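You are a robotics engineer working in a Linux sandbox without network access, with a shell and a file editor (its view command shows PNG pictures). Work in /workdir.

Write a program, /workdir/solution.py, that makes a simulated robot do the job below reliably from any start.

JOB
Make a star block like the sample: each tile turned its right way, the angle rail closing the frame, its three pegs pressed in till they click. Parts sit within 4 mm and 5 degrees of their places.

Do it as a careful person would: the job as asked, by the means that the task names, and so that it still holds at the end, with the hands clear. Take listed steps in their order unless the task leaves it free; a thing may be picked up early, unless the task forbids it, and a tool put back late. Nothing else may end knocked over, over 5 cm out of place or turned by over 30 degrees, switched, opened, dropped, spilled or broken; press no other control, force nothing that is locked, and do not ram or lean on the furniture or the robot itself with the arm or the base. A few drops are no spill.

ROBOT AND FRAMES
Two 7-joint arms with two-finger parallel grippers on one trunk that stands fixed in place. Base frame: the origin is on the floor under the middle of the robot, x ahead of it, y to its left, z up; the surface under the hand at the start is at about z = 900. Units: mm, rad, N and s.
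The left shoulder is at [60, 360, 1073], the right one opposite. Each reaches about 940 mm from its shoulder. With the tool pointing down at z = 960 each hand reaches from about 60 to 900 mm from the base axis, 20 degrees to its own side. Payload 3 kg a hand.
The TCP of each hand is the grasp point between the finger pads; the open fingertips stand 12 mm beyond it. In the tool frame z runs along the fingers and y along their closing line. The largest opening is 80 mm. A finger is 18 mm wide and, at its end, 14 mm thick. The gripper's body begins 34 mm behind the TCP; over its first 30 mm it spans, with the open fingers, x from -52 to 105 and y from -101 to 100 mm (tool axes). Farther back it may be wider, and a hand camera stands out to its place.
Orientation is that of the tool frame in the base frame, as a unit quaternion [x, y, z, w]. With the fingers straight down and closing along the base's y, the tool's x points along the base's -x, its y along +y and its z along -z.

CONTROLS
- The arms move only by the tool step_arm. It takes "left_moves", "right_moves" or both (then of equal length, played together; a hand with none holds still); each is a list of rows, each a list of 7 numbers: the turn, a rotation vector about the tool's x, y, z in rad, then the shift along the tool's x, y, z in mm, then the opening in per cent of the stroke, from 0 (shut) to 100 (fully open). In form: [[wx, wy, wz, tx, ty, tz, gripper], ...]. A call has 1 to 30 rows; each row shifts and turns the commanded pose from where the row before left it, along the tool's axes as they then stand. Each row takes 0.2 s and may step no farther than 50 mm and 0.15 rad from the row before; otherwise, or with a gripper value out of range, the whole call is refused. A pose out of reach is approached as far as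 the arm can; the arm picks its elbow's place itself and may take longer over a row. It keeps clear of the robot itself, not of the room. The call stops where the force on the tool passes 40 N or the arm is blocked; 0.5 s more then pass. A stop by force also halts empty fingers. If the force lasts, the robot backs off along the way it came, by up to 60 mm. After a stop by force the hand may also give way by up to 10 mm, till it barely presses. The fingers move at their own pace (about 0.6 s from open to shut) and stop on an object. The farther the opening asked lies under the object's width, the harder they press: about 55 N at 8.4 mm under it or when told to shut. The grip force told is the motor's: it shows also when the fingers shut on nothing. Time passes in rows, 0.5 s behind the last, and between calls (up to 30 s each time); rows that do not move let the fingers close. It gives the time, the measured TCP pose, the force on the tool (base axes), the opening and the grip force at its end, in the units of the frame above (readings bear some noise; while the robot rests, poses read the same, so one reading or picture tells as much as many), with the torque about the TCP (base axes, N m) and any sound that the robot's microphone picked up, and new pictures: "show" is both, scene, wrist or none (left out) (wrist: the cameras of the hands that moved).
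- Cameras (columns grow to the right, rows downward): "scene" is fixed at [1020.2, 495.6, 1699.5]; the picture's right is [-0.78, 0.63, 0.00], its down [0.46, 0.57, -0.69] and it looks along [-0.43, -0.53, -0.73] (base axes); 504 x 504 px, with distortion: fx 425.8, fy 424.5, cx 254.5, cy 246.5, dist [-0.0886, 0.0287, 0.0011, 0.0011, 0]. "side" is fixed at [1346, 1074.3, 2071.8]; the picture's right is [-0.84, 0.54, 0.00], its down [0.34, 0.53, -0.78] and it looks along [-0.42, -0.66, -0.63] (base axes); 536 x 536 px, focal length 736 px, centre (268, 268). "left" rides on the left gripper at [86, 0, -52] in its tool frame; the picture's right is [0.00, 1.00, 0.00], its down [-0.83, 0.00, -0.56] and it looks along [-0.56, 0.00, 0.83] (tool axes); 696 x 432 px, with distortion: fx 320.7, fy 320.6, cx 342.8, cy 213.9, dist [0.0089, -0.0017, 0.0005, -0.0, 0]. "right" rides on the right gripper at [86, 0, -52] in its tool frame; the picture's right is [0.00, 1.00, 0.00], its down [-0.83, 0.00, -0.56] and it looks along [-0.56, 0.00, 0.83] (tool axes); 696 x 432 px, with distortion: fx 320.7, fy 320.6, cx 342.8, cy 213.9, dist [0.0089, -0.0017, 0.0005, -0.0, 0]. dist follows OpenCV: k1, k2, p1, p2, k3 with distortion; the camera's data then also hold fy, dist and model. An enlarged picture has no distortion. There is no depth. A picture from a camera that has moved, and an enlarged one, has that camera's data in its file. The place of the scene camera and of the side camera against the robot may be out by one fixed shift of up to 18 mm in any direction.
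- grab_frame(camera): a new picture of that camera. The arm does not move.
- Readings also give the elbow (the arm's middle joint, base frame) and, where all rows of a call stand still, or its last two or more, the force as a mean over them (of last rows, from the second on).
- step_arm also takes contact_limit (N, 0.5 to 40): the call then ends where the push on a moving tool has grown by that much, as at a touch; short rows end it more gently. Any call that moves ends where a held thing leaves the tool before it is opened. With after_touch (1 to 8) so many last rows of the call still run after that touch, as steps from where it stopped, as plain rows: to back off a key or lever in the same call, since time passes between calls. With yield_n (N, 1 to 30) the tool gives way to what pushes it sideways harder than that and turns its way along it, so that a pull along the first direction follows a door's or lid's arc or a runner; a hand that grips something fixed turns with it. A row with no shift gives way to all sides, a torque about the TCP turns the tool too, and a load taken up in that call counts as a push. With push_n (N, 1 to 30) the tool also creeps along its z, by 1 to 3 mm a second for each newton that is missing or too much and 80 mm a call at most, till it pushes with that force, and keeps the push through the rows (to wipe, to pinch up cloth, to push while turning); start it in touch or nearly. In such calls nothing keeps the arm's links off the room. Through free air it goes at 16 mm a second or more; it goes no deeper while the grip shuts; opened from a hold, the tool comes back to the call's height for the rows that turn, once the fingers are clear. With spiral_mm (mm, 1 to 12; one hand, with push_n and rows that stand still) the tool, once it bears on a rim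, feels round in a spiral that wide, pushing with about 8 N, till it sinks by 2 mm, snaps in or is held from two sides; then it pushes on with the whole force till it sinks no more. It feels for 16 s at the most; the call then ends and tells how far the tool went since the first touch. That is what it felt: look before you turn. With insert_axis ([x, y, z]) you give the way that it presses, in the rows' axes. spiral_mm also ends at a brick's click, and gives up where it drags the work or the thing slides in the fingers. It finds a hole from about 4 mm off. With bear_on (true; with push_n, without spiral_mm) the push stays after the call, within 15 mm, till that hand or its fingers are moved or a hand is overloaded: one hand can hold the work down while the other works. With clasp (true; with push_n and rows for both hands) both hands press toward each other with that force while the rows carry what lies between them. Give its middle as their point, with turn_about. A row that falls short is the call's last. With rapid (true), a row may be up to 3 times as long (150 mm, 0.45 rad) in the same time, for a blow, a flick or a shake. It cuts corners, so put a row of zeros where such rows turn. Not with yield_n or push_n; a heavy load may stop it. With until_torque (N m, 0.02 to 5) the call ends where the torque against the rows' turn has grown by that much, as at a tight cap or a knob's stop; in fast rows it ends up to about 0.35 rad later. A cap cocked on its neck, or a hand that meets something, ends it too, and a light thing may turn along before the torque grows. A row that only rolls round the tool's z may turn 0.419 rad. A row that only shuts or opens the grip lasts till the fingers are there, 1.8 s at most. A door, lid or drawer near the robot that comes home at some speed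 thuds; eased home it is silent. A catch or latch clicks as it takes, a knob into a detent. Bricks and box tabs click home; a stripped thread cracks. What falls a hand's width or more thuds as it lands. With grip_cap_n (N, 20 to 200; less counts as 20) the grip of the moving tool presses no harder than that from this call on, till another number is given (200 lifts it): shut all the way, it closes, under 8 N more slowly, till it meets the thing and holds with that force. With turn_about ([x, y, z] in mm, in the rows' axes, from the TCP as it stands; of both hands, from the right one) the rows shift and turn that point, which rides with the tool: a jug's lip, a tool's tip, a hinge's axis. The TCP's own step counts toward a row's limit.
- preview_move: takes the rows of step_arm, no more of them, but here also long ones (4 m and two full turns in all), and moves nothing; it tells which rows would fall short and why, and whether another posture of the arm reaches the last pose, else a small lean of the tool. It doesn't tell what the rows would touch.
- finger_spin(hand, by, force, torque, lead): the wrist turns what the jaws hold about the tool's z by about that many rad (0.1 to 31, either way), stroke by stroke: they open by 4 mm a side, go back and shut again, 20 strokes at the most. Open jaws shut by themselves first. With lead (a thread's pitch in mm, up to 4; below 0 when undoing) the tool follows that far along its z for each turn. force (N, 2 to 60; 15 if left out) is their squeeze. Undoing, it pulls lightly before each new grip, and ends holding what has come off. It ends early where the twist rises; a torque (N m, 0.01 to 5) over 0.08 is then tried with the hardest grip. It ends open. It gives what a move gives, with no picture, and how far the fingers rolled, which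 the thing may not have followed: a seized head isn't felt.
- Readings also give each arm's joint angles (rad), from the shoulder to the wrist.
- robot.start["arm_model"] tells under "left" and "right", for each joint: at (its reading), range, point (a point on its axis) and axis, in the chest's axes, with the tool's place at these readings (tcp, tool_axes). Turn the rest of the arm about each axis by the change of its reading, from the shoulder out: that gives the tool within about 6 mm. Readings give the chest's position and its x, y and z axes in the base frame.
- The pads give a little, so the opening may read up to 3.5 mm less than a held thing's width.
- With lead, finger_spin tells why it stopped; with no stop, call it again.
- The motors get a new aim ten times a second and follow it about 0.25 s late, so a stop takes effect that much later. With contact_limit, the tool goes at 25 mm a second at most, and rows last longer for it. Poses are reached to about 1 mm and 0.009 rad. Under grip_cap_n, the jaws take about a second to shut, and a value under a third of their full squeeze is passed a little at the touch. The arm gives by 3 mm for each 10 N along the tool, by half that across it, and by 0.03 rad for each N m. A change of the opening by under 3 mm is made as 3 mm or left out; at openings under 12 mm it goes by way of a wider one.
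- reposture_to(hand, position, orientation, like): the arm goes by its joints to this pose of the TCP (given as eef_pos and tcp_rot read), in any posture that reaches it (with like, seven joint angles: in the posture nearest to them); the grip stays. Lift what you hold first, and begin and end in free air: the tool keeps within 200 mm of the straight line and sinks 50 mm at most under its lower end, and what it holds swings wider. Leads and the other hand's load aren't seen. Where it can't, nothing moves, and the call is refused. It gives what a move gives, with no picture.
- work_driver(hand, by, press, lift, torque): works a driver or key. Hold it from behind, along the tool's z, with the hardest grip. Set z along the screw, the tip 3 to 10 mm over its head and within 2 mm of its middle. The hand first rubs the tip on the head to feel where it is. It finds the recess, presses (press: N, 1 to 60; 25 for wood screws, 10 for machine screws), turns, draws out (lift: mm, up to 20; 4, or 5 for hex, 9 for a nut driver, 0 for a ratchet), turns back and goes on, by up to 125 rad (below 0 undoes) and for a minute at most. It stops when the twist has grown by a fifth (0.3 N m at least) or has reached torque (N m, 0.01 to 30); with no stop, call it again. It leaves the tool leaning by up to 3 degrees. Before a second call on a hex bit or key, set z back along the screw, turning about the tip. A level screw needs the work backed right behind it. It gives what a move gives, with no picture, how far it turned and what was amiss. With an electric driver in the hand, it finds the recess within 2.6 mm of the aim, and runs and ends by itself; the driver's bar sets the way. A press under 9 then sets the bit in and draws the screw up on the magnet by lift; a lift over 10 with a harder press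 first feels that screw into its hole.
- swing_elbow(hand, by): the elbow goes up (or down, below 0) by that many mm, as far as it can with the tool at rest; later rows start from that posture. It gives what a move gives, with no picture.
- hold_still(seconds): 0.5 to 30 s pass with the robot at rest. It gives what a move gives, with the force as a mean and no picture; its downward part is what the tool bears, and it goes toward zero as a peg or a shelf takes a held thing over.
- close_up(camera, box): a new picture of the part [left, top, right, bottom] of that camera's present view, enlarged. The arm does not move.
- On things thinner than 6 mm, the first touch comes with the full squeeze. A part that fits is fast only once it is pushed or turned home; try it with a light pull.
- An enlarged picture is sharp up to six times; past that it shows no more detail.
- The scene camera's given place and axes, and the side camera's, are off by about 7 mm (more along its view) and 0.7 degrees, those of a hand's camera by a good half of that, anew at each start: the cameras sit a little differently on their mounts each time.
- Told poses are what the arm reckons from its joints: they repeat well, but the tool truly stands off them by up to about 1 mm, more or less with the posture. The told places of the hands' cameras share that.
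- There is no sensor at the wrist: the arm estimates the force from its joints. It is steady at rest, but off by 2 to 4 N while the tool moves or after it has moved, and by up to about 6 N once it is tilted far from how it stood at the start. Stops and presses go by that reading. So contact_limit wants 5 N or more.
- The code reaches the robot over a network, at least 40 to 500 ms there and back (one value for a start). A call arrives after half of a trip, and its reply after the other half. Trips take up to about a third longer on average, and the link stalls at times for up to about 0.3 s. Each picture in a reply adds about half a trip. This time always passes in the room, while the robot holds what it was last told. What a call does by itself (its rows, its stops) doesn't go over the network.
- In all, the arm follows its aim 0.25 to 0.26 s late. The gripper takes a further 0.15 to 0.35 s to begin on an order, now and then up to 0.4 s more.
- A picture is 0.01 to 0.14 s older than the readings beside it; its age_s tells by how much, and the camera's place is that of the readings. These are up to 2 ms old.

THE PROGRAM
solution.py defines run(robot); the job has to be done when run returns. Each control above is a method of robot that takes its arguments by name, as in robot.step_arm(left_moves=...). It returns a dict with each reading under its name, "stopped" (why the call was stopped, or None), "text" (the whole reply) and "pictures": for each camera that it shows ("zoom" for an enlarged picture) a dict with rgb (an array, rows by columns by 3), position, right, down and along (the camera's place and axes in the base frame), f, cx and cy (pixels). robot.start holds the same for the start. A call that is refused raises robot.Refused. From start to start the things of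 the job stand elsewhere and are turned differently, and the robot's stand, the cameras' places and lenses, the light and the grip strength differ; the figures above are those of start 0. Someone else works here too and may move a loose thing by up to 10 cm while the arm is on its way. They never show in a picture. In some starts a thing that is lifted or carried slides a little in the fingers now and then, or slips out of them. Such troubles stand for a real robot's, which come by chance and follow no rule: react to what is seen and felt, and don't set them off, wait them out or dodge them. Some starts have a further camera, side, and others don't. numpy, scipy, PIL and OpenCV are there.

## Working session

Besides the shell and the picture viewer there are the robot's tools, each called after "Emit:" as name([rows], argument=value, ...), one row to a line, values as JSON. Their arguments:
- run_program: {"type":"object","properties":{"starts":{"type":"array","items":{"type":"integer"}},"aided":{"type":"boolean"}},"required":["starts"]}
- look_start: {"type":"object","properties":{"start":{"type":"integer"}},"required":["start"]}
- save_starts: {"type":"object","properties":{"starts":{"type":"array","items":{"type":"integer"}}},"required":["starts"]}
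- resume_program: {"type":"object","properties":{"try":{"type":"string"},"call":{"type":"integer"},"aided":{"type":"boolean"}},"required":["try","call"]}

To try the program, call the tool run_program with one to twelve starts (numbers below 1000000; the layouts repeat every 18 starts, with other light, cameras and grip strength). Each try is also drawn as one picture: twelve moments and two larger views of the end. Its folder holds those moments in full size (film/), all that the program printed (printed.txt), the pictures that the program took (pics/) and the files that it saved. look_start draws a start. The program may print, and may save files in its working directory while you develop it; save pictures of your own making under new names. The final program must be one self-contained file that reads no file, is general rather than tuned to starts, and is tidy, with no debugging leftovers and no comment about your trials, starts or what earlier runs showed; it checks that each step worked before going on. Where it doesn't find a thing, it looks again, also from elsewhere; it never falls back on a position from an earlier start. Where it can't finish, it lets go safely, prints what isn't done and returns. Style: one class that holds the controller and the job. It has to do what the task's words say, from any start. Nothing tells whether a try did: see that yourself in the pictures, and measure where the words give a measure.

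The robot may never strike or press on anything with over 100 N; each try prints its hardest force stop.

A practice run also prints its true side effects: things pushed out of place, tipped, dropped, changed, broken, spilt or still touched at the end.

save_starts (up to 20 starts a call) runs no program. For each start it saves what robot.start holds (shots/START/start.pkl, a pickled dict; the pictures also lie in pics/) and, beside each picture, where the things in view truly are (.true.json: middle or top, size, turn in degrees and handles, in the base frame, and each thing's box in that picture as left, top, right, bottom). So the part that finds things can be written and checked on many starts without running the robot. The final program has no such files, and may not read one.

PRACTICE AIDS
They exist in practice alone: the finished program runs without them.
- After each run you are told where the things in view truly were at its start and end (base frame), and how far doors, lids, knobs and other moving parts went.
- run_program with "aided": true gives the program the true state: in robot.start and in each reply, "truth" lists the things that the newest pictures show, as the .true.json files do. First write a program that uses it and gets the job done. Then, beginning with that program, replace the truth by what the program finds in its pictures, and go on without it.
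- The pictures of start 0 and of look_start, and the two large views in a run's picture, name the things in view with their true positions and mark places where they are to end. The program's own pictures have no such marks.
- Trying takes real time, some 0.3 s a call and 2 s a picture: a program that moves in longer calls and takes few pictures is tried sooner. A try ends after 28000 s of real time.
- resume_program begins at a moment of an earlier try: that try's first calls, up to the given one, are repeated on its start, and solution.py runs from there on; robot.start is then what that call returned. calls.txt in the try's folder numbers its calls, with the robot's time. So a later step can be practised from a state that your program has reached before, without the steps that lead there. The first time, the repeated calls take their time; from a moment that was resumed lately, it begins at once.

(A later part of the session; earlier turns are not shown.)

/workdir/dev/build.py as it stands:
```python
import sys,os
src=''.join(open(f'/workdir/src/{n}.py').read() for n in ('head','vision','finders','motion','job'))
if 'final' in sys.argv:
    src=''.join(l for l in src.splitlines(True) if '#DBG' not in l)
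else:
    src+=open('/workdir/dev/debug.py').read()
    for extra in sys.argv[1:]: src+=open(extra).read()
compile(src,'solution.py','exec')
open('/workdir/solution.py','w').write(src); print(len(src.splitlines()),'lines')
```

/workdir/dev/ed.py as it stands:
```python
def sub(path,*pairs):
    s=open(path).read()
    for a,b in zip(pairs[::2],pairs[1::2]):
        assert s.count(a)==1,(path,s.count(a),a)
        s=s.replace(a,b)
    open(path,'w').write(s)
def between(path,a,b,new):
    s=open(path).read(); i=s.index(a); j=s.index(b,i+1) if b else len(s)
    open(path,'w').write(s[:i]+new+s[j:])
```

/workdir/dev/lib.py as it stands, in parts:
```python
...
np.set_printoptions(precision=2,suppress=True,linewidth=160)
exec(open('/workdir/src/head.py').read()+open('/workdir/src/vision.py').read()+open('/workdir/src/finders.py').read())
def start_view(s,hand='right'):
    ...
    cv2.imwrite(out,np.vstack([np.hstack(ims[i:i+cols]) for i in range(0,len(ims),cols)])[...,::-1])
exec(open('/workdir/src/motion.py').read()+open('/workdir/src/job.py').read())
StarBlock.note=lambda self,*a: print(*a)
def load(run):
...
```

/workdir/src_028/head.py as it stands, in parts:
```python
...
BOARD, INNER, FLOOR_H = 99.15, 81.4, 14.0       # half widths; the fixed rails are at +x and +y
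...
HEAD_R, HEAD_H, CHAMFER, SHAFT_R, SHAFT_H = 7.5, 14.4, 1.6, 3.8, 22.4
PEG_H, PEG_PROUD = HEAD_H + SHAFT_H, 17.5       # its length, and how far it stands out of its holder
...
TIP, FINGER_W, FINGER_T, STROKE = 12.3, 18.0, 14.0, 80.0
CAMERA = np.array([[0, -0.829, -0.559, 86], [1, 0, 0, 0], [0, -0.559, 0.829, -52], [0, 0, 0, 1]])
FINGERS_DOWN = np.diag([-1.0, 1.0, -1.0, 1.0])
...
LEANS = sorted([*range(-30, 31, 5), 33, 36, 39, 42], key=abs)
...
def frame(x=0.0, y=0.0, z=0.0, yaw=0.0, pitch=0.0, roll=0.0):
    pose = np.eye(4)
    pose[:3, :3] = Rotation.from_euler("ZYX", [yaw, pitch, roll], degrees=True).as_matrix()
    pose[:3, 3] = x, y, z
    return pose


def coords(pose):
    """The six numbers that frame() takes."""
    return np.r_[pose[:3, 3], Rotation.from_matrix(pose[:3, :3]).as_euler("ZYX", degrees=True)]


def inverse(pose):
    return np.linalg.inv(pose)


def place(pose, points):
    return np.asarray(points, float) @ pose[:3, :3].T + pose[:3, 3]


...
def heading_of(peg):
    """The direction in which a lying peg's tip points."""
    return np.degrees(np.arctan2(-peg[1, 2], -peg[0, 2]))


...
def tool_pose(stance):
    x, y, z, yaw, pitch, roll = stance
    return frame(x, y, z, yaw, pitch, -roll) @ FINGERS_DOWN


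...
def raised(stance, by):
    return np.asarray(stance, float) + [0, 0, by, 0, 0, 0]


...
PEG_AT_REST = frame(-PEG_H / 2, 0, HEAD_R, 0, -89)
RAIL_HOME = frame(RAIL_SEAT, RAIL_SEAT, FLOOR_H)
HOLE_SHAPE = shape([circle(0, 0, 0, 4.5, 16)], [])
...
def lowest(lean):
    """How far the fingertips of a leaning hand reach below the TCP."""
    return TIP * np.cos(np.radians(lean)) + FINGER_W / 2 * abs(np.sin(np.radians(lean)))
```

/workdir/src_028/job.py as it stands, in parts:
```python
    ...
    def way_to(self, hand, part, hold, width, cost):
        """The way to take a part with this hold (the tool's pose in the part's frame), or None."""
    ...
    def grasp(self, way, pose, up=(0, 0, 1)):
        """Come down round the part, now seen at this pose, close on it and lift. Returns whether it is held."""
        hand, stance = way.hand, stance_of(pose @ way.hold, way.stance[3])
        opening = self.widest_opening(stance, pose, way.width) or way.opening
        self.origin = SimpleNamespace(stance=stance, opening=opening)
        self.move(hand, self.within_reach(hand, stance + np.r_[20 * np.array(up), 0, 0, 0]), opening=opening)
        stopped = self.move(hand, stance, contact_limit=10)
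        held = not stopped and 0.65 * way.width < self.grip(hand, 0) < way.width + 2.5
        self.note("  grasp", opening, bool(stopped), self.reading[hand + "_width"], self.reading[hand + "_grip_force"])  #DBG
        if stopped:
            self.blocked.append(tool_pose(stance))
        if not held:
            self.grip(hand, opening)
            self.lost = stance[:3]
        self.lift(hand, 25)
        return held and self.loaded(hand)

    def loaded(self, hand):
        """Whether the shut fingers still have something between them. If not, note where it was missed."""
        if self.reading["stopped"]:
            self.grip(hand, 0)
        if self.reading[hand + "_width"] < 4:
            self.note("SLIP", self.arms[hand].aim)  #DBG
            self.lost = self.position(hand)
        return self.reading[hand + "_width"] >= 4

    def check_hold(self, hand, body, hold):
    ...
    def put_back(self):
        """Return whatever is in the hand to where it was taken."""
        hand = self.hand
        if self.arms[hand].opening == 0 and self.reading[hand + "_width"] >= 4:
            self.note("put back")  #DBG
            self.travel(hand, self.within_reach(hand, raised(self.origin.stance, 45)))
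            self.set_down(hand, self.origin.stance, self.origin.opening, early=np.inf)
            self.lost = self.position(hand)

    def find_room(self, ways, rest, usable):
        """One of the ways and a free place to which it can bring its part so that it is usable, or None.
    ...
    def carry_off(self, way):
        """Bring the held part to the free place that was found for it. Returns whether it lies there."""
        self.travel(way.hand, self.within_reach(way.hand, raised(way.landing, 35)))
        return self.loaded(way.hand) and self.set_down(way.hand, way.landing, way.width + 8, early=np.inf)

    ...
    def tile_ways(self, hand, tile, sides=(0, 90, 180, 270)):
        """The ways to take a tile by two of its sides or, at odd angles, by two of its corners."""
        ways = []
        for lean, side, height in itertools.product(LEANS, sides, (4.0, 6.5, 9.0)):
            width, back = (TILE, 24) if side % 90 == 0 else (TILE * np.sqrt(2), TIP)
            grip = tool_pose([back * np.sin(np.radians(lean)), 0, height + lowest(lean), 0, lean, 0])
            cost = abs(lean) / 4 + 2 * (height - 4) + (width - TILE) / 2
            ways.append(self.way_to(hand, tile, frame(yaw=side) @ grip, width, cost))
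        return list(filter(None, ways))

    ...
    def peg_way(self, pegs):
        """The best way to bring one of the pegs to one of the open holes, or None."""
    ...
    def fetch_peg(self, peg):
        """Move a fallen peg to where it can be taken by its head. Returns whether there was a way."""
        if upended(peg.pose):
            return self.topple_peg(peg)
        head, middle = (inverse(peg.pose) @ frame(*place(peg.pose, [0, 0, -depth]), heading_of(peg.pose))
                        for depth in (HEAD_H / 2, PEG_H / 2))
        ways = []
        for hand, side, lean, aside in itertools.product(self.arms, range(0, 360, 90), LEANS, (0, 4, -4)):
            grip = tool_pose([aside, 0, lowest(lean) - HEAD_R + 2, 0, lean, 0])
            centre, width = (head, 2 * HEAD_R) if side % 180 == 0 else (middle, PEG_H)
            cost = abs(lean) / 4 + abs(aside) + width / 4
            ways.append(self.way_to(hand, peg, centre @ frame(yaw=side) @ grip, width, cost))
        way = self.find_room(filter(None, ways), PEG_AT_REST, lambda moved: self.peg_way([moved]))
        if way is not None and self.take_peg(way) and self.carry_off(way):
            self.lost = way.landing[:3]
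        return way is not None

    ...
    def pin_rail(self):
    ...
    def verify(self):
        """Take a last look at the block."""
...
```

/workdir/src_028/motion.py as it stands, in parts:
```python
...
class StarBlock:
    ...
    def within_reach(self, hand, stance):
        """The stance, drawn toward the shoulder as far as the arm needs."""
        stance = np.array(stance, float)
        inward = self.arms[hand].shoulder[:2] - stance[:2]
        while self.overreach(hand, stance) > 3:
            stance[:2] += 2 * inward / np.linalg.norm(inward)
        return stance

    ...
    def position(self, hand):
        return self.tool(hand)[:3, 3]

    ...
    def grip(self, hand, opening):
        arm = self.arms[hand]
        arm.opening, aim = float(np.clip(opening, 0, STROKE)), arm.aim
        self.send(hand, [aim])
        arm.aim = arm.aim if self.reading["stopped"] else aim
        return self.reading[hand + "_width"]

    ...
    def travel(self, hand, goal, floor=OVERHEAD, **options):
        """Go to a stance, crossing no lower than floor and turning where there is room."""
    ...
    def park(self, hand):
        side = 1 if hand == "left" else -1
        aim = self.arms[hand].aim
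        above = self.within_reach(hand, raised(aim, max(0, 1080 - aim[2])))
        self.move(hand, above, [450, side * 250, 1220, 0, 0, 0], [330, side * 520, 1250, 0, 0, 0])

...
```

```bash
cd /workdir && cat src/finders.py
```

```text
# ---------------------------------------------------------------- finding the parts

PALETTE = {"blue": (-0.21, -0.44), "cream": (0.07, 0.13), "red": (0.8, 0.05), "yellow": (0.22, 0.76),
           "wood": (0.26, 0.45), "brown": (0.4, 0.32), "green": (-1.0, 0.35)}
KINDS = {"plain": ("cream", "cream"), "blue": ("blue", "cream"), "red": ("red", "yellow")}
LOOKS = {"cream": ["cream", "wood", "brown"], "blue": ["blue"], "red": ["red"], "yellow": ["yellow", "wood"]}
STOCK = {"plain": 4, "blue": 8, "red": 4}
SURE = 0.8      # the share of its edges that must show for a tile to be beyond doubt
CELLS = list(itertools.product(range(4), repeat=2))
TILE_CORNERS = square(TILE / 2, TILE_H)
TILE_RIM = outline(rectangle(TILE / 2 - 1, TILE / 2 - 1), 4, 6)[:, 0]
TILE_CORE = np.r_[square(TILE / 4, TILE_H / 2), [(0, 0, TILE_H / 2)]]
RAIL_CORE = np.array([(*np.roll([along, 0], k), RAIL_H / 2) for along in range(15, 140, 8) for k in (0, 1)])
FOOTPRINT = np.array(list(itertools.product(range(-30, 31, 10), range(-30, 31, 10), [8])))
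BOARD_FACE = np.array(list(itertools.product(range(-90, 91, 20), range(-90, 91, 20), [FLOOR_H])))
SLOTS = [frame(0, k * PEG_SPACING, HOLDER_H + PEG_PROUD) for k in (-1, 0, 1)]
PEG_ROWS = np.array([[(0, share * radius, -depth) for share in np.linspace(-0.7, 0.7, 9)]
                     for radius, depths in ((HEAD_R, (4, 7, 10)), (SHAFT_R, (22, 27, 32))) for depth in depths])
PEG_FLANKS = np.array([[(0, side * (radius + 2.5), -depth) for side in (1, -1)]
                       for radius, depths in ((HEAD_R, (3, 7, 11)), (SHAFT_R, (19, 24, 29, 34))) for depth in depths])
QUARTERS = np.array([place(frame(yaw=turn), [(8, 0, TILE_H), (12, 0, TILE_H), (15, 8, TILE_H),
                                             (15, 0, TILE_H), (15, -8, TILE_H)])
                     for turn in (0, 90, 180, 270)])


def colour_names(colours):
    gaps = np.linalg.norm(chroma(colours)[..., None, :] - np.array(list(PALETTE.values())), axis=-1)
    return np.array(list(PALETTE))[gaps.argmin(-1)]


def quarter_colours(view, pose):
    """The names of the colours in a tile's quarters. Glare greys blue, which then shows only against the cream."""
    colours = sample(view.image, project(view, place(pose, QUARTERS)))
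    names, warmth, light = colour_names(colours), chroma(colours).sum(-1), colours.sum(-1)
    lit = np.argmax(np.median(light, 1))
    dull = (warmth < np.median(warmth[lit]) - 0.1) & (light < 0.8 * np.median(light[lit]))
    return np.where(dull & (names == "cream") & (np.mean(names[lit] == "cream") > 0.5), "blue", names)


def cell_pose(cell, turn=0.0):
    """A tile's place on the board; cells count from the corner of the fixed rails."""
    x, y = INNER - TILE_PITCH * (np.array(cell) + 0.5)
    return frame(x, y, FLOOR_H, turn)


def body_of(kind):
    return PLAIN_TILE if kind == "plain" else HALVED_TILE


def decode(names, seen=True, agreement=0.7):
    """A tile's kind, or None, from the colours in its quarters, and the turn of its dark half."""
    seen, best = np.broadcast_to(seen, names.shape), (agreement, None, 0)
    for (kind, halves), k in itertools.product(KINDS.items(), range(4)):
        shares = [np.isin(names[rows], LOOKS[colour])[seen[rows]].sum() / max(seen[rows].sum(), 3)
                  for colour, rows in zip(halves, np.roll(range(4), -k).reshape(2, 2))]
        if min(shares) > best[0] + 1e-6:
            best = min(shares), kind, 0 if kind == "plain" else 90 * k
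    return best[1:]


def read_tile(view, pose, blinds=(), agreement=0.55):
    """The kind of the tile at this pose, or None, and the pose turned to match its colours."""
    kind, turn = decode(quarter_colours(view, pose), in_sight(view, place(pose, QUARTERS), blinds), agreement)
    return kind, pose @ frame(yaw=turn)


def on_level(view, pose, z):
    """The level tile standing at height z whose top lies on the same line of sight."""
    top = place(pose, [0, 0, TILE_H])
    top = view.eye + (top - view.eye) * (view.eye[2] - z - TILE_H) / (view.eye[2] - top[2])
    return frame(top[0], top[1], z, coords(pose)[3])


def mat_share(view, points):
    """At how many of the points the picture shows the green mat."""
    return np.mean(colour_names(colours_at(view, points)) == "green")


def ground_under(view, pose, radius):
    """The height of the mat or of the table, whichever shows round this place."""
    return MAT_Z if mat_share(view, place(pose, circle(0, 0, 0, radius, 24)[:, 0])) > 0.3 else TABLE_Z


def fit_tile(view, kind, guess, blinds, tilt=0.0):
    """The tile of this kind whose outline shows about at the guessed pose, or None."""
    body = body_of(kind)
    ends, tops = (project(view, place(guess, edges)) for edges in (body.edges, body.edges + [0, 0, TILE_H]))
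    blurred = (body.edges[:, :, 2].max(1) == 0) & (np.abs(((ends - tops).mean(1) * normals(ends)).sum(1)) < 4)
    found = fit(view, shape([body.edges[~blurred]], body.boxes), guess, [3, 3, tilt / 3, 6, tilt, tilt], blinds)
    if found.count < 14 or found.quality < 0.62:
        return None
    rim = found.points[np.isin(found.points[:, 2], (0, TILE_H))]
    sides = [np.sum(sign * rim[:, axis] == TILE / 2) for axis in (0, 1) for sign in (1, -1)]
    return SimpleNamespace(kind=kind, pose=found.pose, quality=found.quality) if sorted(sides)[1] > 1 else None


def measure_tile(view, guess, blinds, tilt=0.0):
    """The tile that lies about at the guessed pose, told by its colours, or None."""
    kind, pose = read_tile(view, guess, blinds)
    if kind is None or not in_frame(view, place(pose, TILE_CORNERS), 6).all():
        return None
    tile = fit_tile(view, kind, pose, blinds, tilt)
    if tile is None or read_tile(view, tile.pose, blinds, 0.7)[0] != kind:
        return None
    if kind == "plain":
        names = quarter_colours(view, tile.pose)
        tile.quality -= 0.15 * np.isin(names, ["wood", "brown"]).mean() + 3 * np.isin(names, ["blue", "red"]).mean()
    return tile if tile.quality > 0.62 else None


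def recognise_tile(view, tile, blinds):
    """A known tile whose colours can't be read in this view, measured by its outline alone, or None."""
    found = fit_tile(view, tile.kind, tile.pose, blinds)
    return found if found and found.quality > 0.9 and read_tile(view, found.pose, blinds)[0] is None else None


def measure_stray(view, guess, blinds):
    """The tile about at the guessed pose, at whatever height and slope it lies, or None."""
    x, y, z = place(inverse(guess), view.eye) - [0, 0, TILE_H]
    sight = frame(0, 0, TILE_H, np.degrees(np.arctan2(y, x)), np.degrees(np.arctan2(np.hypot(x, y), z)))
    rough = fit(view, PLAIN_TILE, guess, [2, 2, 18, 4, 8, 8], blinds, sight)
    if rough.quality > 0.45:
        rough = fit(view, PLAIN_TILE, rough.pose, [1.5, 1.5, 10, 3, 8, 8], blinds, sight)
    tile = measure_tile(view, rough.pose, blinds, 6) if rough.quality > 0.55 else None
    if tile is None:
        return None
    if slope(tile.pose) > 9:
        tile.quality -= 0.1     # with more freedom, a chance fit is likelier
        return tile
    level = min(ground_under(view, tile.pose, 34), *LEVELS[1:], key=lambda z: abs(z - tile.pose[2, 3]))
    return measure_tile(view, on_level(view, tile.pose, level), blinds)


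def measure_hold(view, body, hold):
    """How far the part in the hand has slid from this hold, as a pose in the tool frame, or None."""
    def attempt(x, z, pitch, reach):
        guess = view.tool @ frame(x, 0, z, 0, pitch) @ inverse(hold)
        return fit(view, body, guess, reach, about=hold)

    found = attempt(0, 0, 0, [2, 2, 2, 0, 1.5, 0])
    if found.quality < 0.85:
        slides = itertools.product((0, -4, 4, -8, 8), (0, 4, 8), (0, -6, 6, -12, 12, -18, 18))
        other = max((attempt(*slide, [2.5, 1.5, 2.5, 0, 3.5, 0]) for slide in slides), key=lambda f: f.quality)
        found = other if other.quality > found.quality + 0.1 else found
    measure_hold.last = found.quality, found.count, coords(inverse(view.tool) @ found.pose @ hold)  #DBG
    return inverse(view.tool) @ found.pose @ hold if found.quality > 0.6 else None


def find_tiles(view, centre, radius, known=(), blinds=()):
    """The tiles that lie on the table or the mat round the centre; known poses are tried first."""
    plan = plan_view(view, frame(*centre[:2], (TABLE_Z + MAT_Z) / 2 + TILE_H), radius)
    tiles = []
    for guess in [*known, *search(plan, PLAIN_TILE, 90, 400)]:
        if all(distance(guess, tile.pose) > 8 for tile in tiles) and read_tile(view, guess, blinds)[0]:
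            guess = on_level(view, guess, ground_under(view, guess, 34))
            tiles += filter(None, [measure_tile(view, guess, blinds)])
    return sift(tiles)


def sift(parts, room=0.85 * TILE):
    """Of parts that would overlap, the best seen."""
    kept = []
    for part in sorted(parts, key=lambda part: -part.quality):
        if all(distance(part.pose, other.pose) > room for other in kept):
            kept.append(part)
    return kept


def find_board(view, centre):
    """The board's pose in a wide view, or None."""
    hub = frame(*np.mean(BOARD_SHAPE.top, 0))
    strip = np.linspace(-70, 50, 9)
    best = None
    for pose in search(plan_view(view, frame(*centre[:2], MAT_Z + FLOOR_H), 450, 2.0), BOARD_SHAPE, 90, 5):
        for turn in (0, 90, 180, 270):
            guess = pose @ hub @ frame(yaw=turn) @ inverse(hub)
            light, dark = ([np.median(colours_at(view, place(guess, points))) for points in
                            ([(at, s, z) for s in strip], [(s, at, z) for s in strip])]
                           for at, z in ((RAIL_SEAT, FLOOR_H), (-RAIL_SEAT, FLOOR_H + RAIL_H)))
            if min(light) > 1.15 * max(dark) and mat_share(view, place(guess, BOARD_FACE)) < 0.06:
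                found = fit(view, BOARD_SHAPE, guess, [6, 6, 10, 2, 0, 0])
                if found.quality > 0.55 and (best is None or found.count > best.count):
                    best = found
    return None if best is None else frame(*best.pose[:2, 3], MAT_Z, coords(best.pose)[3])


def read_sample(view):
    """The sample's design as {cell: (kind, turn)} and the pose of its face, or None.

    Its red and yellow middle is the anchor, and its four quarters are read together.
    """
    warm = chroma(cv2.GaussianBlur(view.image, (0, 0), 1.0)).sum(-1) > 0.6
    warm = cv2.morphologyEx(warm.astype(np.uint8), cv2.MORPH_OPEN, np.ones((5, 5)))
    blobs = cv2.findContours(warm, cv2.RETR_LIST, cv2.CHAIN_APPROX_NONE)[0]
    anchor = np.float32(square(TILE_PITCH))
    middles = {cell: TILE_PITCH * (1.5 - np.array(cell)) for cell in CELLS}
    for blob in sorted(blobs, key=cv2.contourArea, reverse=True)[:30]:
        hull = cv2.convexHull(blob)
        corners = cv2.approxPolyDP(hull, 0.05 * cv2.arcLength(hull, True), True).astype(np.float32)
        if len(corners) != 4 or cv2.contourArea(corners) < 600:
            continue
        if cv2.contourArea(corners, oriented=True) > 0:
            corners = corners[::-1].copy()
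        warp = cv2.getPerspectiveTransform(anchor[:, :2].copy(), corners)
        design = {}
        for cell in CELLS:
            points = np.concatenate([place(frame(yaw=turn) @ frame(*middles[cell]), QUARTERS)
                                     for turn in (0, 90, 180, 270)], 1)[..., :2]
            pixels = cv2.perspectiveTransform(points, warp)
            design[cell] = decode(colour_names(sample(view.image, pixels)))
        kinds = [kind for kind, _ in design.values()]
        if any(kinds.count(kind) != count for kind, count in STOCK.items()):
            continue
        edges = np.concatenate([place(frame(*middles[cell], -TILE_H, turn), body_of(kind).edges)
                                for cell, (kind, turn) in design.items()])
        face = shape([edges[np.abs(edges[:, :, 2]).max(1) < 0.1]], [])
        rays = (corners[:, 0] - view.centre) / view.focal
        _, turns, shifts, _ = cv2.solvePnPGeneric(anchor, rays, np.eye(3), None, flags=cv2.SOLVEPNP_IPPE)
        fits = []
        for turn, shift in zip(turns, shifts):
            pose = frame(*shift[:, 0])
            pose[:3, :3] = cv2.Rodrigues(turn)[0]
            rough = fit(view, face, view.camera @ pose, [2, 2, 25, 2, 12, 12])
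            fits.append(fit(view, face, rough.pose, [1, 1, 10, 1, 8, 8]))
        best = max(fits, key=lambda found: found.quality)
        if best.quality > 0.5:
            return design, best.pose
    return None


def find_strays(view, centre, radius, blinds, leaning):
    """The tiles round the centre that lie flat at any height or else those that lean on something."""
    if leaning:
        strips = [frame(*centre[:2], LEVELS[1] + TILE_H + 3, yaw) @ frame(x, pitch=tilt)
                  for yaw in range(0, 360, 45) for tilt, spacing in ((22, 50), (42, 30))
                  for x in np.arange(25 - radius, radius - 10, spacing)]
        plans = [(plan_view(view, strip, (56, radius)), 4) for strip in strips]
    else:
        plans = [(plan_view(view, frame(*centre[:2], level + TILE_H), radius), 40) for level in LEVELS]
    tiles = []
    for plan, limit in plans:
        for guess in search(plan, PLAIN_TILE, 90, limit):
            middle = project(view, place(guess, [0, 0, TILE_H]))
            known = any(np.linalg.norm(middle - project(view, place(tile.pose, [0, 0, TILE_H]))) < 6
                        for tile in tiles if tile.quality > SURE)
            if not known and read_tile(view, guess, blinds)[0]:
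                tiles += filter(None, [measure_stray(view, guess, blinds)])
    return tiles


def could_be_rail(view, pose, blinds):
    """Whether a rail has room at this pose and its wood, which is redder than the board's, shows there."""
    top = place(pose, RAIL_CORE + [0, 0, RAIL_H / 2])
    warm, yellow = chroma(colours_at(view, top)).T
    brown = (warm > 0.1) & (np.abs(warm - yellow - 0.13) < 0.18)
    seen = in_sight(view, top, blinds)
    return seen.mean() > 0.5 and brown[seen].mean() > 0.7 and not inside(place(pose, RAIL_CORE), blinds)


def measure_rail(view, guess, blinds, tilt=0.0):
    """The fit of the rail about at the guessed pose, or None."""
    middle = frame(RAIL_LEG / 4, RAIL_LEG / 4, RAIL_H)
    found = fit(view, RAIL_SHAPE, guess, [4, 4, 2 * tilt, 2, tilt, tilt], blinds, middle)
    if tilt:
        found = fit(view, RAIL_SHAPE, found.pose, [2, 2, tilt, 1, tilt / 2, tilt / 2], blinds, middle)
    return found if found.quality > 0.7 and found.count > 40 and could_be_rail(view, found.pose, blinds) else None


def find_rail(view, centre, radius, blinds, known=(), dropped=False):
    """The pose of the angle rail, or None. It lies on the mat unless it was dropped."""
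    guesses, planes = list(known), [frame(*centre[:2], level + RAIL_H) for level in LEVELS]
    planes += [frame(*centre[:2], level + RAIL_H + 8, yaw, 10) for level in LEVELS[:2] for yaw in range(0, 360, 45)]
    for plane in planes if dropped else planes[:1]:
        poses = search(plan_view(view, plane, radius), RAIL_SHAPE, 360, 100)
        guesses += [pose for pose in poses if could_be_rail(view, pose, blinds)][:3 if dropped else 10]
    fits = [measure_rail(view, guess, blinds) for guess in guesses if slope(guess) < 0.1]
    fits += [measure_rail(view, guess, blinds, 5) for guess in guesses if dropped]
    best = max(filter(None, fits), key=lambda f: f.count * (f.quality + 0.1 * (slope(f.pose) < 0.1)), default=None)
    return best and best.pose


def find_holder(view, centre, radius, pegs, known=()):
    """The pose of the block that holds so many pegs, or None. At a known pose it may be empty."""
    def stocked(pose, share):
        return sum(brass_share(view, pose @ slot) > share for slot in SLOTS) >= max(pegs, 1)

    plan = plan_view(view, frame(*centre[:2], TABLE_Z + HOLDER_H), radius)
    guesses = [guess for guess in search(plan, HOLDER_SHAPE, 180, 150) if stocked(guess, 0.3)]
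    fits = [fit(view, HOLDER_SHAPE, guess, [4, 4, 0, 3, 0, 0]) for guess in guesses]
    fits = [found for found in fits if stocked(found.pose, 0.7)]
    fits += [fit(view, HOLDER_SHAPE, guess, [4, 4, 0, 3, 0, 0]) for guess in known]
    best = max(fits, key=lambda found: found.quality, default=None)
    return best.pose if best and best.quality > 0.7 and best.count > 25 else None


def is_brass(view, points, greenest=0.0):
    warm, yellow = np.moveaxis(chroma(sample(view.image, project(view, points))), -1, 0)
    return (warm > greenest) & (yellow > 0.6)


def brass_share(view, pose):
    """How much of the head of a peg at this pose has the colour of brass."""
    spots = [(x, y, z) for x, y in rectangle(1.5, 1.5) for z in np.arange(-2, -HEAD_H, -2.5)]
    return is_brass(view, place(pose, [spots])).mean()


def lustre(view, pose):
    """The shares of brass, which may mirror the mat, on a fallen peg and beside it, and its gloss."""
    x, y, _ = place(inverse(pose), view.eye)
    facing = pose @ frame(yaw=np.degrees(np.arctan2(y, x)))
    rows, flanks = place(facing, PEG_ROWS), place(facing, PEG_FLANKS)
    beside = in_sight(view, 2 * flanks - view.eye, solids(PEG_SHAPE, pose, 1.5))
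    spill = np.sum(is_brass(view, flanks, -0.6) & beside) / max(beside.sum(), 1)
    light = np.log(sample(view.image, project(view, rows)).sum(-1) + 24)
    return is_brass(view, rows, -0.6).mean(), spill, np.median(np.ptp(light, axis=1))


def fit_peg(view, guess, reach, blinds):
    found = fit(view, peg_shape(place(inverse(guess), view.eye)), guess, reach, blinds)
    return fit(view, peg_shape(place(inverse(found.pose), view.eye)), found.pose, np.minimum(reach, 1), blinds)


def measure_peg(view, guess, reach, blinds):
    """The peg that stands in a hole within reach of the guessed pose, or None."""
    found = fit_peg(view, guess, [reach, reach, 0, 0, 0, 0], blinds)
    measure_peg.last = found.quality, found.count, brass_share(view, found.pose)  #DBG
    return found if found.quality > 0.55 and found.count >= 20 and brass_share(view, found.pose) > 0.55 else None


def measure_fallen_peg(view, guess, blinds):
    """The peg that lies on its side or stands on its head about at the guessed pose, or None."""
    found = fit_peg(view, guess, [4, 4, 0, 0, 0, 0] if upended(guess) else [0, 4, 4, 0, 0, 8], blinds)
    brass, spill, gloss = lustre(view, found.pose)
    measure_peg.last = found.quality, found.count, brass, gloss  #DBG
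    if found.quality < 0.5 or found.count < 20 or brass < 0.5:
        return None
    likeness = min(1, brass - 0.7 * spill + 0.15) * min(1, gloss + 0.5)
    return SimpleNamespace(pose=found.pose, quality=found.quality * likeness)


def measure_held_peg(view, hold, level):
    """The pose of a held peg whose tip touches this level."""
    view, peg = SimpleNamespace(**{**vars(view), "fingers": []}), view.tool @ inverse(hold)
    peg[2, 3] += level - place(peg, [0, 0, -PEG_H])[2]
    tip = frame(0, 0, -PEG_H, coords(hold @ FINGERS_DOWN)[3])
    guesses = [peg @ tip @ frame(x, pitch=pitch) @ inverse(tip) for x in (0, -4, 4) for pitch in (0, -7, 7)]
    found = best_fit(view, peg_shape(place(inverse(peg), view.eye)), guesses, [2.5, 1.5, 0, 0, 3.5, 1.5],
                     about=tip, bias=0.12)
    measure_held_peg.last = found.quality, coords(inverse(view.tool @ inverse(hold) @ tip) @ found.pose @ tip)  #DBG
    return found.pose if found.quality > 0.55 else peg


def upended_guesses(view, centre, radius, level):
    """Poses at which a peg on its head would show as brass with none beside its shaft."""
    steps = np.arange(-radius, radius, 2.5)
    feet = place(frame(*centre[:2], level), list(itertools.product(steps, steps, [0])))
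    across = np.cross(view.eye - feet, [0, 0, 1])
    across /= np.linalg.norm(across, axis=1, keepdims=True) + 1e-9
    shares = [is_brass(view, (feet + side * across)[:, None] + np.outer(heights, [0, 0, 1]), -0.6).mean(1)
              for side, heights in ((0, range(4, 37, 4)), (-5, (6, 12)), (5, (6, 12)), (-9, (28, 36)), (9, (28, 36)))]
    score = np.array([2, 0.5, 0.5, -0.5, -0.5]) @ shares * in_sight(view, feet)
    spots = [SimpleNamespace(pose=frame(*feet[k], 0, 180), quality=score[k]) for k in np.argsort(-score)[:100]]
    return [spot.pose for spot in sift(spots, 5) if spot.quality > 1.9][:12]


def find_fallen_pegs(view, centre, radius, level, blinds):
    """The pegs that lie on their sides or stand on their heads at this height."""
    plan = plan_view(view, frame(*centre[:2], level + HEAD_R), radius, 1.0)
    guesses = [guess @ frame(pitch=-89) for guess in search(plan, LYING_PEG, 360, 300)]
    guesses = [guess for guess in guesses if lustre(view, guess)[0] > 0.35]
    guesses += upended_guesses(view, centre, radius, level)
    pegs = sift(filter(None, (measure_fallen_peg(view, guess, blinds) for guess in guesses)), HEAD_H)
    guesses = [peg.pose @ frame(z=along, roll=turn) for peg in pegs[:3] if not upended(peg.pose)
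               for along in (-14, -7, 0, 7, 14) for turn in (-8, 0, 8)]
    return sift([*pegs, *filter(None, (measure_fallen_peg(view, guess, blinds) for guess in guesses))], HEAD_H)
```

```bash
cd /workdir && cp -r src src_029 && cat dev/ed.py && cat > dev/t71.py <<'EOF'
exec(open('/workdir/dev/lib.py').read())
StarBlock.note=lambda self,*a: None
run,k=sys.argv[1],int(sys.argv[2])
v,j=load(run)(k); print(coords(j.board), j.pinned, len(j.vacated), len(j.laid))
j.take_peg=lambda w: setattr(j,'w',w)
j.push=lambda *a: setattr(j,'w',SimpleNamespace(width=0)) or True
j.use=lambda h: None
surf=np.array([(r*np.cos(a),r*np.sin(a),-d) for r,ds in ((HEAD_R,(1,HEAD_H)),(SHAFT_R,(PEG_H,))) for d in ds for a in np.linspace(0,2*np.pi,16)])
for wall in (0,90,180,270):
  for gap in (0.3,5):
    row=''
    for heading in range(0,360,20):
        rest=frame(yaw=heading)@PEG_AT_REST
        x=BOARD+gap-place(rest,surf)[:,0].min()
        peg=SimpleNamespace(pose=j.board@frame(yaw=wall)@frame(x,20)@rest,quality=1)
        if j.peg_way([peg]): row+='D'
        elif j.fetch_peg(peg): row+={15:'h',37:'e',8:'s',0:'p'}[round(j.w.width)]
        else: row+='.'
    print(wall,gap,row,flush=True)
EOF
time python3 dev/t71.py 029_start121 92
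```

```text
def sub(path,*pairs):
    s=open(path).read()
    for a,b in zip(pairs[::2],pairs[1::2]):
        assert s.count(a)==1,(path,s.count(a),a)
        s=s.replace(a,b)
    open(path,'w').write(s)
def between(path,a,b,new):
    s=open(path).read(); i=s.index(a); j=s.index(b,i+1) if b else len(s)
    open(path,'w').write(s[:i]+new+s[j:])
[ 765.76 -175.93  903.     -0.01    0.      0.  ] [] 17 16
0 0.3 ........hhh.......
0 5 h.......hhh.......
90 0.3 h......hDDDD......
90 5 h...e..hDDDD..e...
180 0.3 h......DDDDD......
180 5 h...e..DDDDD..e...
270 0.3 h......DDDDD......
270 5 h...e..DDDDD..e...
real	0m47.266s
user	0m47.381s
sys	0m0.048s
```

```bash
cd /workdir && cat > dev/e1.py <<'EOF'
exec(open('/workdir/dev/ed.py').read())
between('src/job.py','''        head, middle = (inverse(peg.pose) @ frame(*place(peg.pose, [0, 0, -depth])''','''        way = self.find_room(filter(None, ways), PEG_AT_REST''','''        ways = []
        for (depth, turn, width, cost), side in itertools.product(PEG_GRIPS, (0, 180)):
            centre = inverse(peg.pose) @ frame(*place(peg.pose, [0, 0, -depth]), heading_of(peg.pose) + turn + side)
            for hand, lean, aside in itertools.product(self.arms, LEANS, (0, 4, -4)):
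                hold = centre @ tool_pose([aside, 0, lowest(lean) - HEAD_R + 2, 0, lean, 0])
                ways.append(self.way_to(hand, peg, hold, width, cost + abs(lean) / 4 + abs(aside)))
''')
sub('src/head.py','''RAIL_HOME = frame''','''PEG_GRIPS = [(HEAD_H / 2, 0, 2 * HEAD_R, 0), (PEG_H - 7, 0, 2 * SHAFT_R, 3),       # depth, turn, width, cost
             *((PEG_H / 2, 90 + skew, PEG_H, 6 + abs(skew) / 4) for skew in (0, 12, -12, 24, -24))]
RAIL_HOME = frame''')
EOF
python3 dev/e1.py; time python3 dev/t71.py 029_start121 92; grep -h "grasp" runs/029_start1*/log.txt runs/024*/log.txt | awk '{print $5,$6,$7}' | awk '$3<12' | head
```

```text
[ 765.76 -175.93  903.     -0.01    0.      0.  ] [] 17 16
0 0.3 ss.e....hhh....e.s
0 5 hs.eeee.hhh.eeee.s
90 0.3 sssee.ehDDDDe.eess
90 5 hssseeehDDDDeeeess
180 0.3 sssee.eDDDDDe.eess
180 5 hssseeeDDDDDeeesss
270 0.3 sssee.eDDDDDe.eess
270 5 hssseeeDDDDDeeesss
58.00 False 0.00
58.00 False 0.00
real	2m42.955s
user	2m42.858s
sys	0m0.087s
```

```bash
cd /workdir && grep -n "PEG_GRIPS" src/*.py && sed -e 's/for wall in (0,90,180,270)/for wall in (90,180)/; s/for gap in (0.3,5)/for gap in (0,1.5)/; s/range(0,360,20)/range(75,121,5)/' dev/t71.py > dev/t72.py && time python3 dev/t72.py 029_start121 92
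```

```text
src/head.py:207:PEG_GRIPS = [(HEAD_H / 2, 0, 2 * HEAD_R, 0), (PEG_H - 7, 0, 2 * SHAFT_R, 3),       # depth, turn, width, cost
src/job.py:757:        for (depth, turn, width, cost), side in itertools.product(PEG_GRIPS, (0, 180)):
[ 765.76 -175.93  903.     -0.01    0.      0.  ] [] 17 16
90 0 ee.e...eee
90 1.5 eeee.eeeee
180 0 ee.e..eeee
180 1.5 eeee.eeeee
real	1m22.838s
user	1m22.835s
sys	0m0.068s
```

```bash
cd /workdir && cat > dev/e1.py <<'EOF'
exec(open('/workdir/dev/ed.py').read())
between('src/head.py','PEG_GRIPS = ','RAIL_HOME = frame','''PEG_GRIPS = [(HEAD_H / 2, 0, 2 * HEAD_R, 0), (PEG_H - 6, 0, 2 * SHAFT_R, 3),       # depth, turn, width, cost
             *((PEG_H / 2, 90 + skew, PEG_H, 6 + abs(skew) / 4) for skew in range(-24, 25, 8))]
''')
sub('src/job.py','itertools.product(self.arms, LEANS, (0, 4, -4)):','itertools.product(self.arms, LEANS, (0, 6, -6)):',
 'cost + abs(lean) / 4 + abs(aside)))','cost + abs(lean) / 4 + abs(aside) / 2))')
EOF
python3 dev/e1.py; sed -i 's/for wall in (90,180)/for wall in (90,)/' dev/t72.py; time python3 dev/t72.py 029_start121 92; grep -n "SLIP\|thud\|fetch\|DROP" runs/029_start117/log.txt | cut -c1-190
```

```text
[ 765.76 -175.93  903.     -0.01    0.      0.  ] [] 17 16
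90 0 eeeeeeeeee
90 1.5 eeeeeeeeee
139:      c356 TEST DROP rail row 4
140:  694 p70 c356 STOP right TEST DROP [608.2 -174.6 933.7 87.0 1.5 0.0] [0.1 0.1 0.2 -0.3 0.0 -0.2]
162:      c407 TEST DROP peg row 0
163:  785 p80 c407 STOP right TEST DROP [511.7 266.0 962.4 -6.2 0.0 0.0] [0.4 -0.5 -0.4 0.0 -0.1 -0.2]
164:  786 p80 c408 SLIP [512.1 265.5 962.0 -6.2 -0.1 -0.1]
169:      c423 TEST DROP peg row 7
170:  824 p84 c423 STOP right TEST DROP [634.8 -213.6 977.7 0.2 0.0 0.0] [-33.6 130.8 18.7 -1.8 -0.2 -0.2]
171:  825 p84 c424 SLIP [601.2 -82.8 996.4 -1.6 -0.2 -0.2]
172:  825 p84 c424 SLIP [601.2 -82.8 996.4 -1.6 -0.2 -0.2]
186:  848 p89 c436 fetch right [586.4 -30.4 917.0 193.0 0.0 0.0] [500.6 -149.1 914.0 193.0 -0.0 -0.0]
190:  870 p90 c445 SLIP [529.9 -107.4 964.5 193.6 0.0 -0.0]
191:      c446 SOUND ['heard: thud']
198:      c464 TEST DROP peg row 16
199:  920 p96 c464 STOP right TEST DROP [624.4 -203.4 978.4 60.2 -5.0 -0.0] [-0.4 0.1 -0.9 -0.3 -0.4 0.2]
real	0m46.297s
user	0m46.400s
sys	0m0.024s
```

```bash
cd /workdir && cat > dev/e1.py <<'EOF'
exec(open('/workdir/dev/ed.py').read())
sub('src/job.py','''        """Bring the held part to the free place that was found for it. Returns whether it lies there."""
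        self.travel(way.hand, self.within_reach(way.hand, raised(way.landing, 35)))
''','''        """Bring the held part to the free place that was found for it. Returns whether it lies there."""
        self.travel(way.hand, self.within_reach(way.hand, raised(way.landing, 35)), pace=15)
''',
'''        if self.reading[hand + "_width"] < 4:
            self.note("SLIP", self.arms[hand].aim)  #DBG
            self.lost = self.position(hand)
        return self.reading[hand + "_width"] >= 4
''','''        if self.reading[hand + "_width"] < EMPTY:
            self.note("SLIP", self.arms[hand].aim)  #DBG
            self.lost = self.position(hand)
        return self.reading[hand + "_width"] >= EMPTY
''','''self.reading[hand + "_width"] >= 4:''','''self.reading[hand + "_width"] >= EMPTY:''',
'''        held = not stopped and 0.65 * way.width < self.grip(hand, 0) < way.width + 2.5''',
'''        held = not stopped and 0.7 * way.width - 2 < self.grip(hand, 0) < way.width + 2.5''')
sub('src/head.py','''CAMERA = np.array''','''EMPTY = 3.0                                     # shut fingers that read less hold nothing
CAMERA = np.array''')
EOF
python3 dev/e1.py; cat dev/res.py dev/b_pin.py dev/debug.py; grep -l "drag" runs/*/log.txt; grep -c SLIP runs/029_start121/log.txt; grep "SLIP\|DROP\|left the" runs/029_start121/log.txt | cut -c1-120
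```

```text
# python3 dev/res.py RUN PIC body.py  -> solution.py that restores the job state at that picture and runs body(job); prints call number
import sys, pickle, base64, zlib, subprocess, glob
run,k,body=sys.argv[1],int(sys.argv[2]),sys.argv[3]
out=[]
with open(f'/workdir/runs/{run}/views.pk','rb') as f:
    while True:
        try: out.append(pickle.load(f))
        except EOFError: break
st,nc=out[k][5],out[k][6]
st.pop('npic',None)
base=st.pop('base',0)
blob=base64.b64encode(zlib.compress(pickle.dumps(st))).decode()
open('/workdir/dev/_res.py','w').write(f'''
def _run(robot):
    import pickle, base64, zlib
    job = StarBlock.__new__(StarBlock)
    job.__dict__.update(_DEFAULTS())
    job.__dict__.update(pickle.loads(zlib.decompress(base64.b64decode("{blob}"))))
    job.robot, job.reading = robot, robot.start
    robot.ncall = {nc}
    body(job)
def _DEFAULTS(): return dict(blocked=[], pinned=[], fallen=[], clicks=0, lost=None, origin=None)
'''+open(body).read())
subprocess.run(['python3','/workdir/dev/build.py','/workdir/dev/_res.py'])
print('resume',run,'call',nc)
def body(job):
    job.lost = np.array([560., 90, 920]); job.fallen = []
    job.recover_peg(job.retrace()); job.lost = np.array([560., 90, 920]); job.recover_peg(job.retrace())
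    way = job.peg_way(job.fallen)
    if job.take_peg(way):
        st = job.arms[way.hand].aim.copy(); st[:3] = 670, 200, 950
        job.travel(way.hand, st); job.grip(way.hand, 30); job.lift(way.hand, 40); job.lost = st[:3]
    job.pin_rail(); job.verify(); job.park(job.hand); print("done")


def _fmt(x):
    if isinstance(x, (float, np.floating)): return "%.2f" % x
    if isinstance(x, (np.ndarray, list)):
        try: return "[" + " ".join("%.1f" % v for v in np.ravel(x)) + "]"
        except Exception: pass
    return str(x)
def _note(self, *a):
    with open("log.txt", "a") as f:
        f.write("%5.0f p%d c%d " % (self.reading["time_s"], getattr(self, "npic", 0) - 1, getattr(self.robot, "ncall", 0)) + " ".join(_fmt(x) for x in a) + "\n")
def _keep(self, picture, tool, arm, width):
    import pickle
    self.npic = getattr(self, "npic", 0) + 1
    p = {k: v for k, v in picture.items() if k != "rgb"}
    st = {k: getattr(self, k) for k in vars(self) if k not in ("robot", "reading")}
    with open("views.pk", "ab") as f: pickle.dump((p, tool, arm.mount, arm.balance, width, st, getattr(self.robot, "ncall", 0)), f)
StarBlock.note, StarBlock.keep = _note, _keep
class _Count:
    def __init__(self, robot):
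        self.r, self.ncall, self.start, self.Refused = robot, 0, robot.start, robot.Refused
        self.last, self.shut = robot.start, {}
        self.rng = np.random.default_rng(int(abs(sum(self.start["left_eef_pos"]) * 1000)) + DROP.get("seed", 0))
    def __getattr__(self, name):
        f = getattr(self.r, name)
        def call(**k):
            self.ncall += 1
            out = _drop(self, f, k) if name == "step_arm" else f(**k)
            self.last = out if "left_width" in out or "right_width" in out else self.last
            snd = [l for l in out.get("text", "").split("\n") if "sound" in l.lower() or "heard" in l.lower()]
            if snd:
                with open("log.txt", "a") as g: g.write("      c%d SOUND %s\n" % (self.ncall, snd))
            return out
        return call
DROP = {}
def _drop(self, f, k):
    key = "right_moves" if "right_moves" in k else "left_moves"
    hand, rows = key[:-6], k[key]
    last = getattr(self, "last", self.start)
    width = last.get(hand + "_width", 0)
    what = "tile" if width > 30 else "rail" if width > 15.5 else "peg"
    held = getattr(self, "shut", {}).get(hand) and width > 4 and all(r[6] == 0 for r in rows)
    self.shut = {**getattr(self, "shut", {}), hand: rows[-1][6] == 0}
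    if held and what in DROP and DROP[what][1] > 0 and "push_n" not in k and len(rows) > 1:
        hits = np.flatnonzero(self.rng.random(len(rows)) < DROP[what][0])
        if len(hits):
            DROP[what][1] -= 1
            n = hits[0]
            rows = [list(r) for r in rows[:n + 3]]
            for r in rows[n:]: r[6] = min(100, (width + 9) / 0.8)
            self.ncall += 1
            f(**{**k, key: rows})
            out = dict(f(**{key: [[0, 0, 0, 0, 0, 0, 0]]}))
            out["stopped"] = "TEST DROP"
            with open("log.txt", "a") as g: g.write("      c%d TEST DROP %s row %d\n" % (self.ncall, what, n))
            return out
    return f(**k)
_run = run
def run(robot):
    import traceback, time
    t = time.process_time()
    try: _run(_Count(robot))
    except Exception: print(traceback.format_exc()[-600:])
    print("cpu %.0f" % (time.process_time() - t))
5
      c84 TEST DROP tile row 4
  167 p23 c84 STOP right TEST DROP [807.7 -196.0 963.3 -90.0 0.0 0.0] [-0.2 0.1 1.7 -0.1 -0.1 -0.1]
  168 p23 c85 SLIP [807.5 -195.9 965.0 -90.2 -0.1 -0.1]
      c277 TEST DROP tile row 7
  500 p58 c277 STOP right TEST DROP [745.9 -254.7 963.3 -0.1 0.0 0.0] [-63.2 122.6 1.6 31.7 -0.1 -0.4]
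  501 p58 c278 SLIP [682.7 -132.1 964.9 31.7 -0.1 -0.4]
      c444 TEST DROP peg row 7
  790 p87 c444 STOP right TEST DROP [837.7 -264.9 977.7 0.2 0.0 0.0] [-91.8 148.2 17.6 -1.6 -0.2 -0.1]
  790 p87 c445 SLIP [745.9 -116.7 995.3 -1.5 -0.2 -0.1]
  790 p87 c445 SLIP [745.9 -116.7 995.3 -1.5 -0.2 -0.1]
      c470 TEST DROP peg row 0
  835 p95 c470 STOP right TEST DROP [838.1 -264.6 970.5 0.3 -0.0 -0.1] [0.2 0.2 -0.2 0.0 0.0 0.0]
      c491 TEST DROP peg row 1
  871 p99 c491 STOP right TEST DROP [568.8 271.6 982.9 54.3 -5.0 0.0] [-0.1 -0.2 -0.0 0.0 -0.0 0.0]
  871 p99 c492 SLIP [568.7 271.4 982.9 54.3 -5.0 0.0]
```

```bash
cd /workdir && cat > dev/b_shaft.py <<'EOF'
def body(job):
    job.lost = np.array([731., -66, 920]); job.fallen = []
    job.pin_rail(); job.verify(); job.park(job.hand); print("done")
EOF
python3 dev/res.py 029_start121 111 dev/b_shaft.py; sed -n 548,552p runs/029_start121/calls.txt | cut -c1-150
```

```text
2097 lines
resume 029_start121 call 550
548 1005.9 s grab_frame
549 1012.6 s step_arm
550 1012.7 s close_up
551 1019.9 s step_arm
552 1020.0 s close_up
```

Emit:
resume_program(try="029_start121", call=550)

```text
start 121: the program ran to its end; ended at 1113 s after 44 calls; force stops 0; side effects: none; picture: runs/030_start121/film.png
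truly, at the start (base frame, mm): tile board middle [765.0, -175.0, 917.0], turned -90.0 degrees; plain tile middle [573.0, -425.0, 908.0], turned -109.0 degrees; triangle tile middle [557.0, -128.0, 908.0], turned 89.0 degrees; triangle tile middle [894.0, 5.0, 911.0], turned 4.0 degrees; plain tile middle [582.0, 40.0, 908.0], turned -175.0 degrees; triangle tile middle [894.0, -396.0, 911.0], turned -90.0 degrees; triangle tile middle [746.0, 5.0, 911.0], turned 2.0 degrees; triangle tile middle [820.0, 5.0, 911.0], turned 91.0 degrees; triangle tile middle [584.0, -46.0, 908.0], turned -87.0 degrees; triangle tile middle [552.0, -194.0, 908.0], turned -9.0 degrees; triangle tile middle [672.0, -396.0, 911.0], turned -178.0 degrees; triangle tile middle [576.0, -341.0, 908.0], turned -102.0 degrees; triangle tile middle [556.0, 113.0, 908.0], turned -175.0 degrees; plain tile middle [746.0, -396.0, 911.0], turned 175.0 degrees; triangle tile middle [582.0, -264.0, 908.0], turned -179.0 degrees; triangle tile middle [820.0, -396.0, 911.0], turned -180.0 degrees
truly, at the end (base frame, mm): tile board middle [766.0, -175.0, 917.0], turned -90.0 degrees; plain tile middle [706.0, -114.0, 925.0], turned -90.0 degrees; triangle tile middle [827.0, -154.0, 925.0], turned 90.0 degrees; triangle tile middle [706.0, -154.0, 925.0], turned 0.0 degrees; plain tile middle [827.0, -235.0, 925.0], turned -180.0 degrees; triangle tile middle [706.0, -194.0, 925.0], turned -91.0 degrees; triangle tile middle [747.0, -154.0, 925.0], turned 0.0 degrees; triangle tile middle [747.0, -194.0, 925.0], turned 90.0 degrees; triangle tile middle [786.0, -113.0, 925.0], turned -90.0 degrees; triangle tile middle [787.0, -234.0, 925.0], turned 0.0 degrees; triangle tile middle [787.0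, -194.0, 925.0], turned 180.0 degrees; triangle tile middle [787.0, -154.0, 925.0], turned -90.0 degrees; triangle tile middle [747.0, -234.0, 925.0], turned 90.0 degrees; plain tile middle [707.0, -234.0, 925.0], turned 180.0 degrees; triangle tile middle [746.0, -114.0, 925.0], turned 180.0 degrees; triangle tile middle [827.0, -194.0, 925.0], turned -180.0 degrees
done
cpu 21
```

```bash
cd /workdir && cut -c1-170 runs/030_start121/log.txt | head -40
```

```text
 1015 p0 c552 fallen [731.2 -67.0 910.5 135.9 89.0 81.6] [704.1 -47.7 910.4 -41.3 89.0 46.3]
 1024 p1 c554 fallen [732.1 -66.8 910.5 139.3 89.0 89.3] [705.4 -50.0 903.0 -180.0 180.0 36.5]
 1024 p1 c554 fetch right [708.7 -46.7 916.8 139.3 0.0 0.0] [663.5 -336.9 916.8 139.3 0.0 -0.1]
 1034 p2 c556 peg right [708.7 -46.7 916.8 139.3 0.0 0.0] [-0.0 0.5 -1.0 0.0 0.0 -0.1] 0.76 50 1.00 0.37
 1038 p2 c559   grasp 19.60 False 6.30 54.00
 1050 p2 c564   down [0.6 0.4 0.1 0.5 -0.0 0.2] [0.6 0.2 -0.7]
 1058 p3 c568 fallen [679.3 -355.6 903.0 -180.0 180.0 56.4] [664.5 -334.8 903.0 -180.0 180.0 47.5]
 1064 p4 c570 fallen [685.1 -361.4 910.5 137.1 89.0 70.2] [647.7 -327.5 910.4 -41.6 89.0 46.8]
 1073 p5 c572 peg right [684.2 -360.6 919.7 -42.9 50.0 0.0] [0.0 -0.0 -0.6 0.0 0.0 -0.2] 0.77 50 0.80 1.58
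 1078 p5 c575   grasp 33.00 False 13.30 54.20
 1086 p5 c579 STOP right stopped in row 7 (right hand): the force on the tool changed by as muc [668.9 -117.6 958.8 -44.8 -39.0 0.0] [-0.1 -0.2 9.1 -0.1 -0.1 -0.2]
 1091 p6 c584   lower [0.7 -0.3 -13.0 0.3 0.1 0.3] [2.2 0.8 2.2]
 1096 p7 c588   stands 11.00 0.85 51 1.00
      c590 SOUND ['heard: snap']
 1104 p7 c590 STOP right stopped in row 28 (right hand): the force on the tool changed by as mu [675.4 -114.1 942.7 0.0 0.0 0.0] [1.1 -0.3 15.1 0.1 -0.2 -0.1]
 1104 p7 c590   press right [675.4 -114.1 957.7 0.0 0.0 0.0] 1 0.10 [-1.3 0.7 2.6]
 1108 p8 c593 board 1.00 [0.7 0.1 0.0]
 1108 p8 c593 verify [0.4 0.1 0.5 0.8 0.2 -0.0 -0.0 -0.2 0.3 0.0 -0.2 -0.4 -0.1 -0.1 0.6 -0.6] 0.83 [0.0 -1.3 -0.6 -1.3 0.0 -0.6]
```

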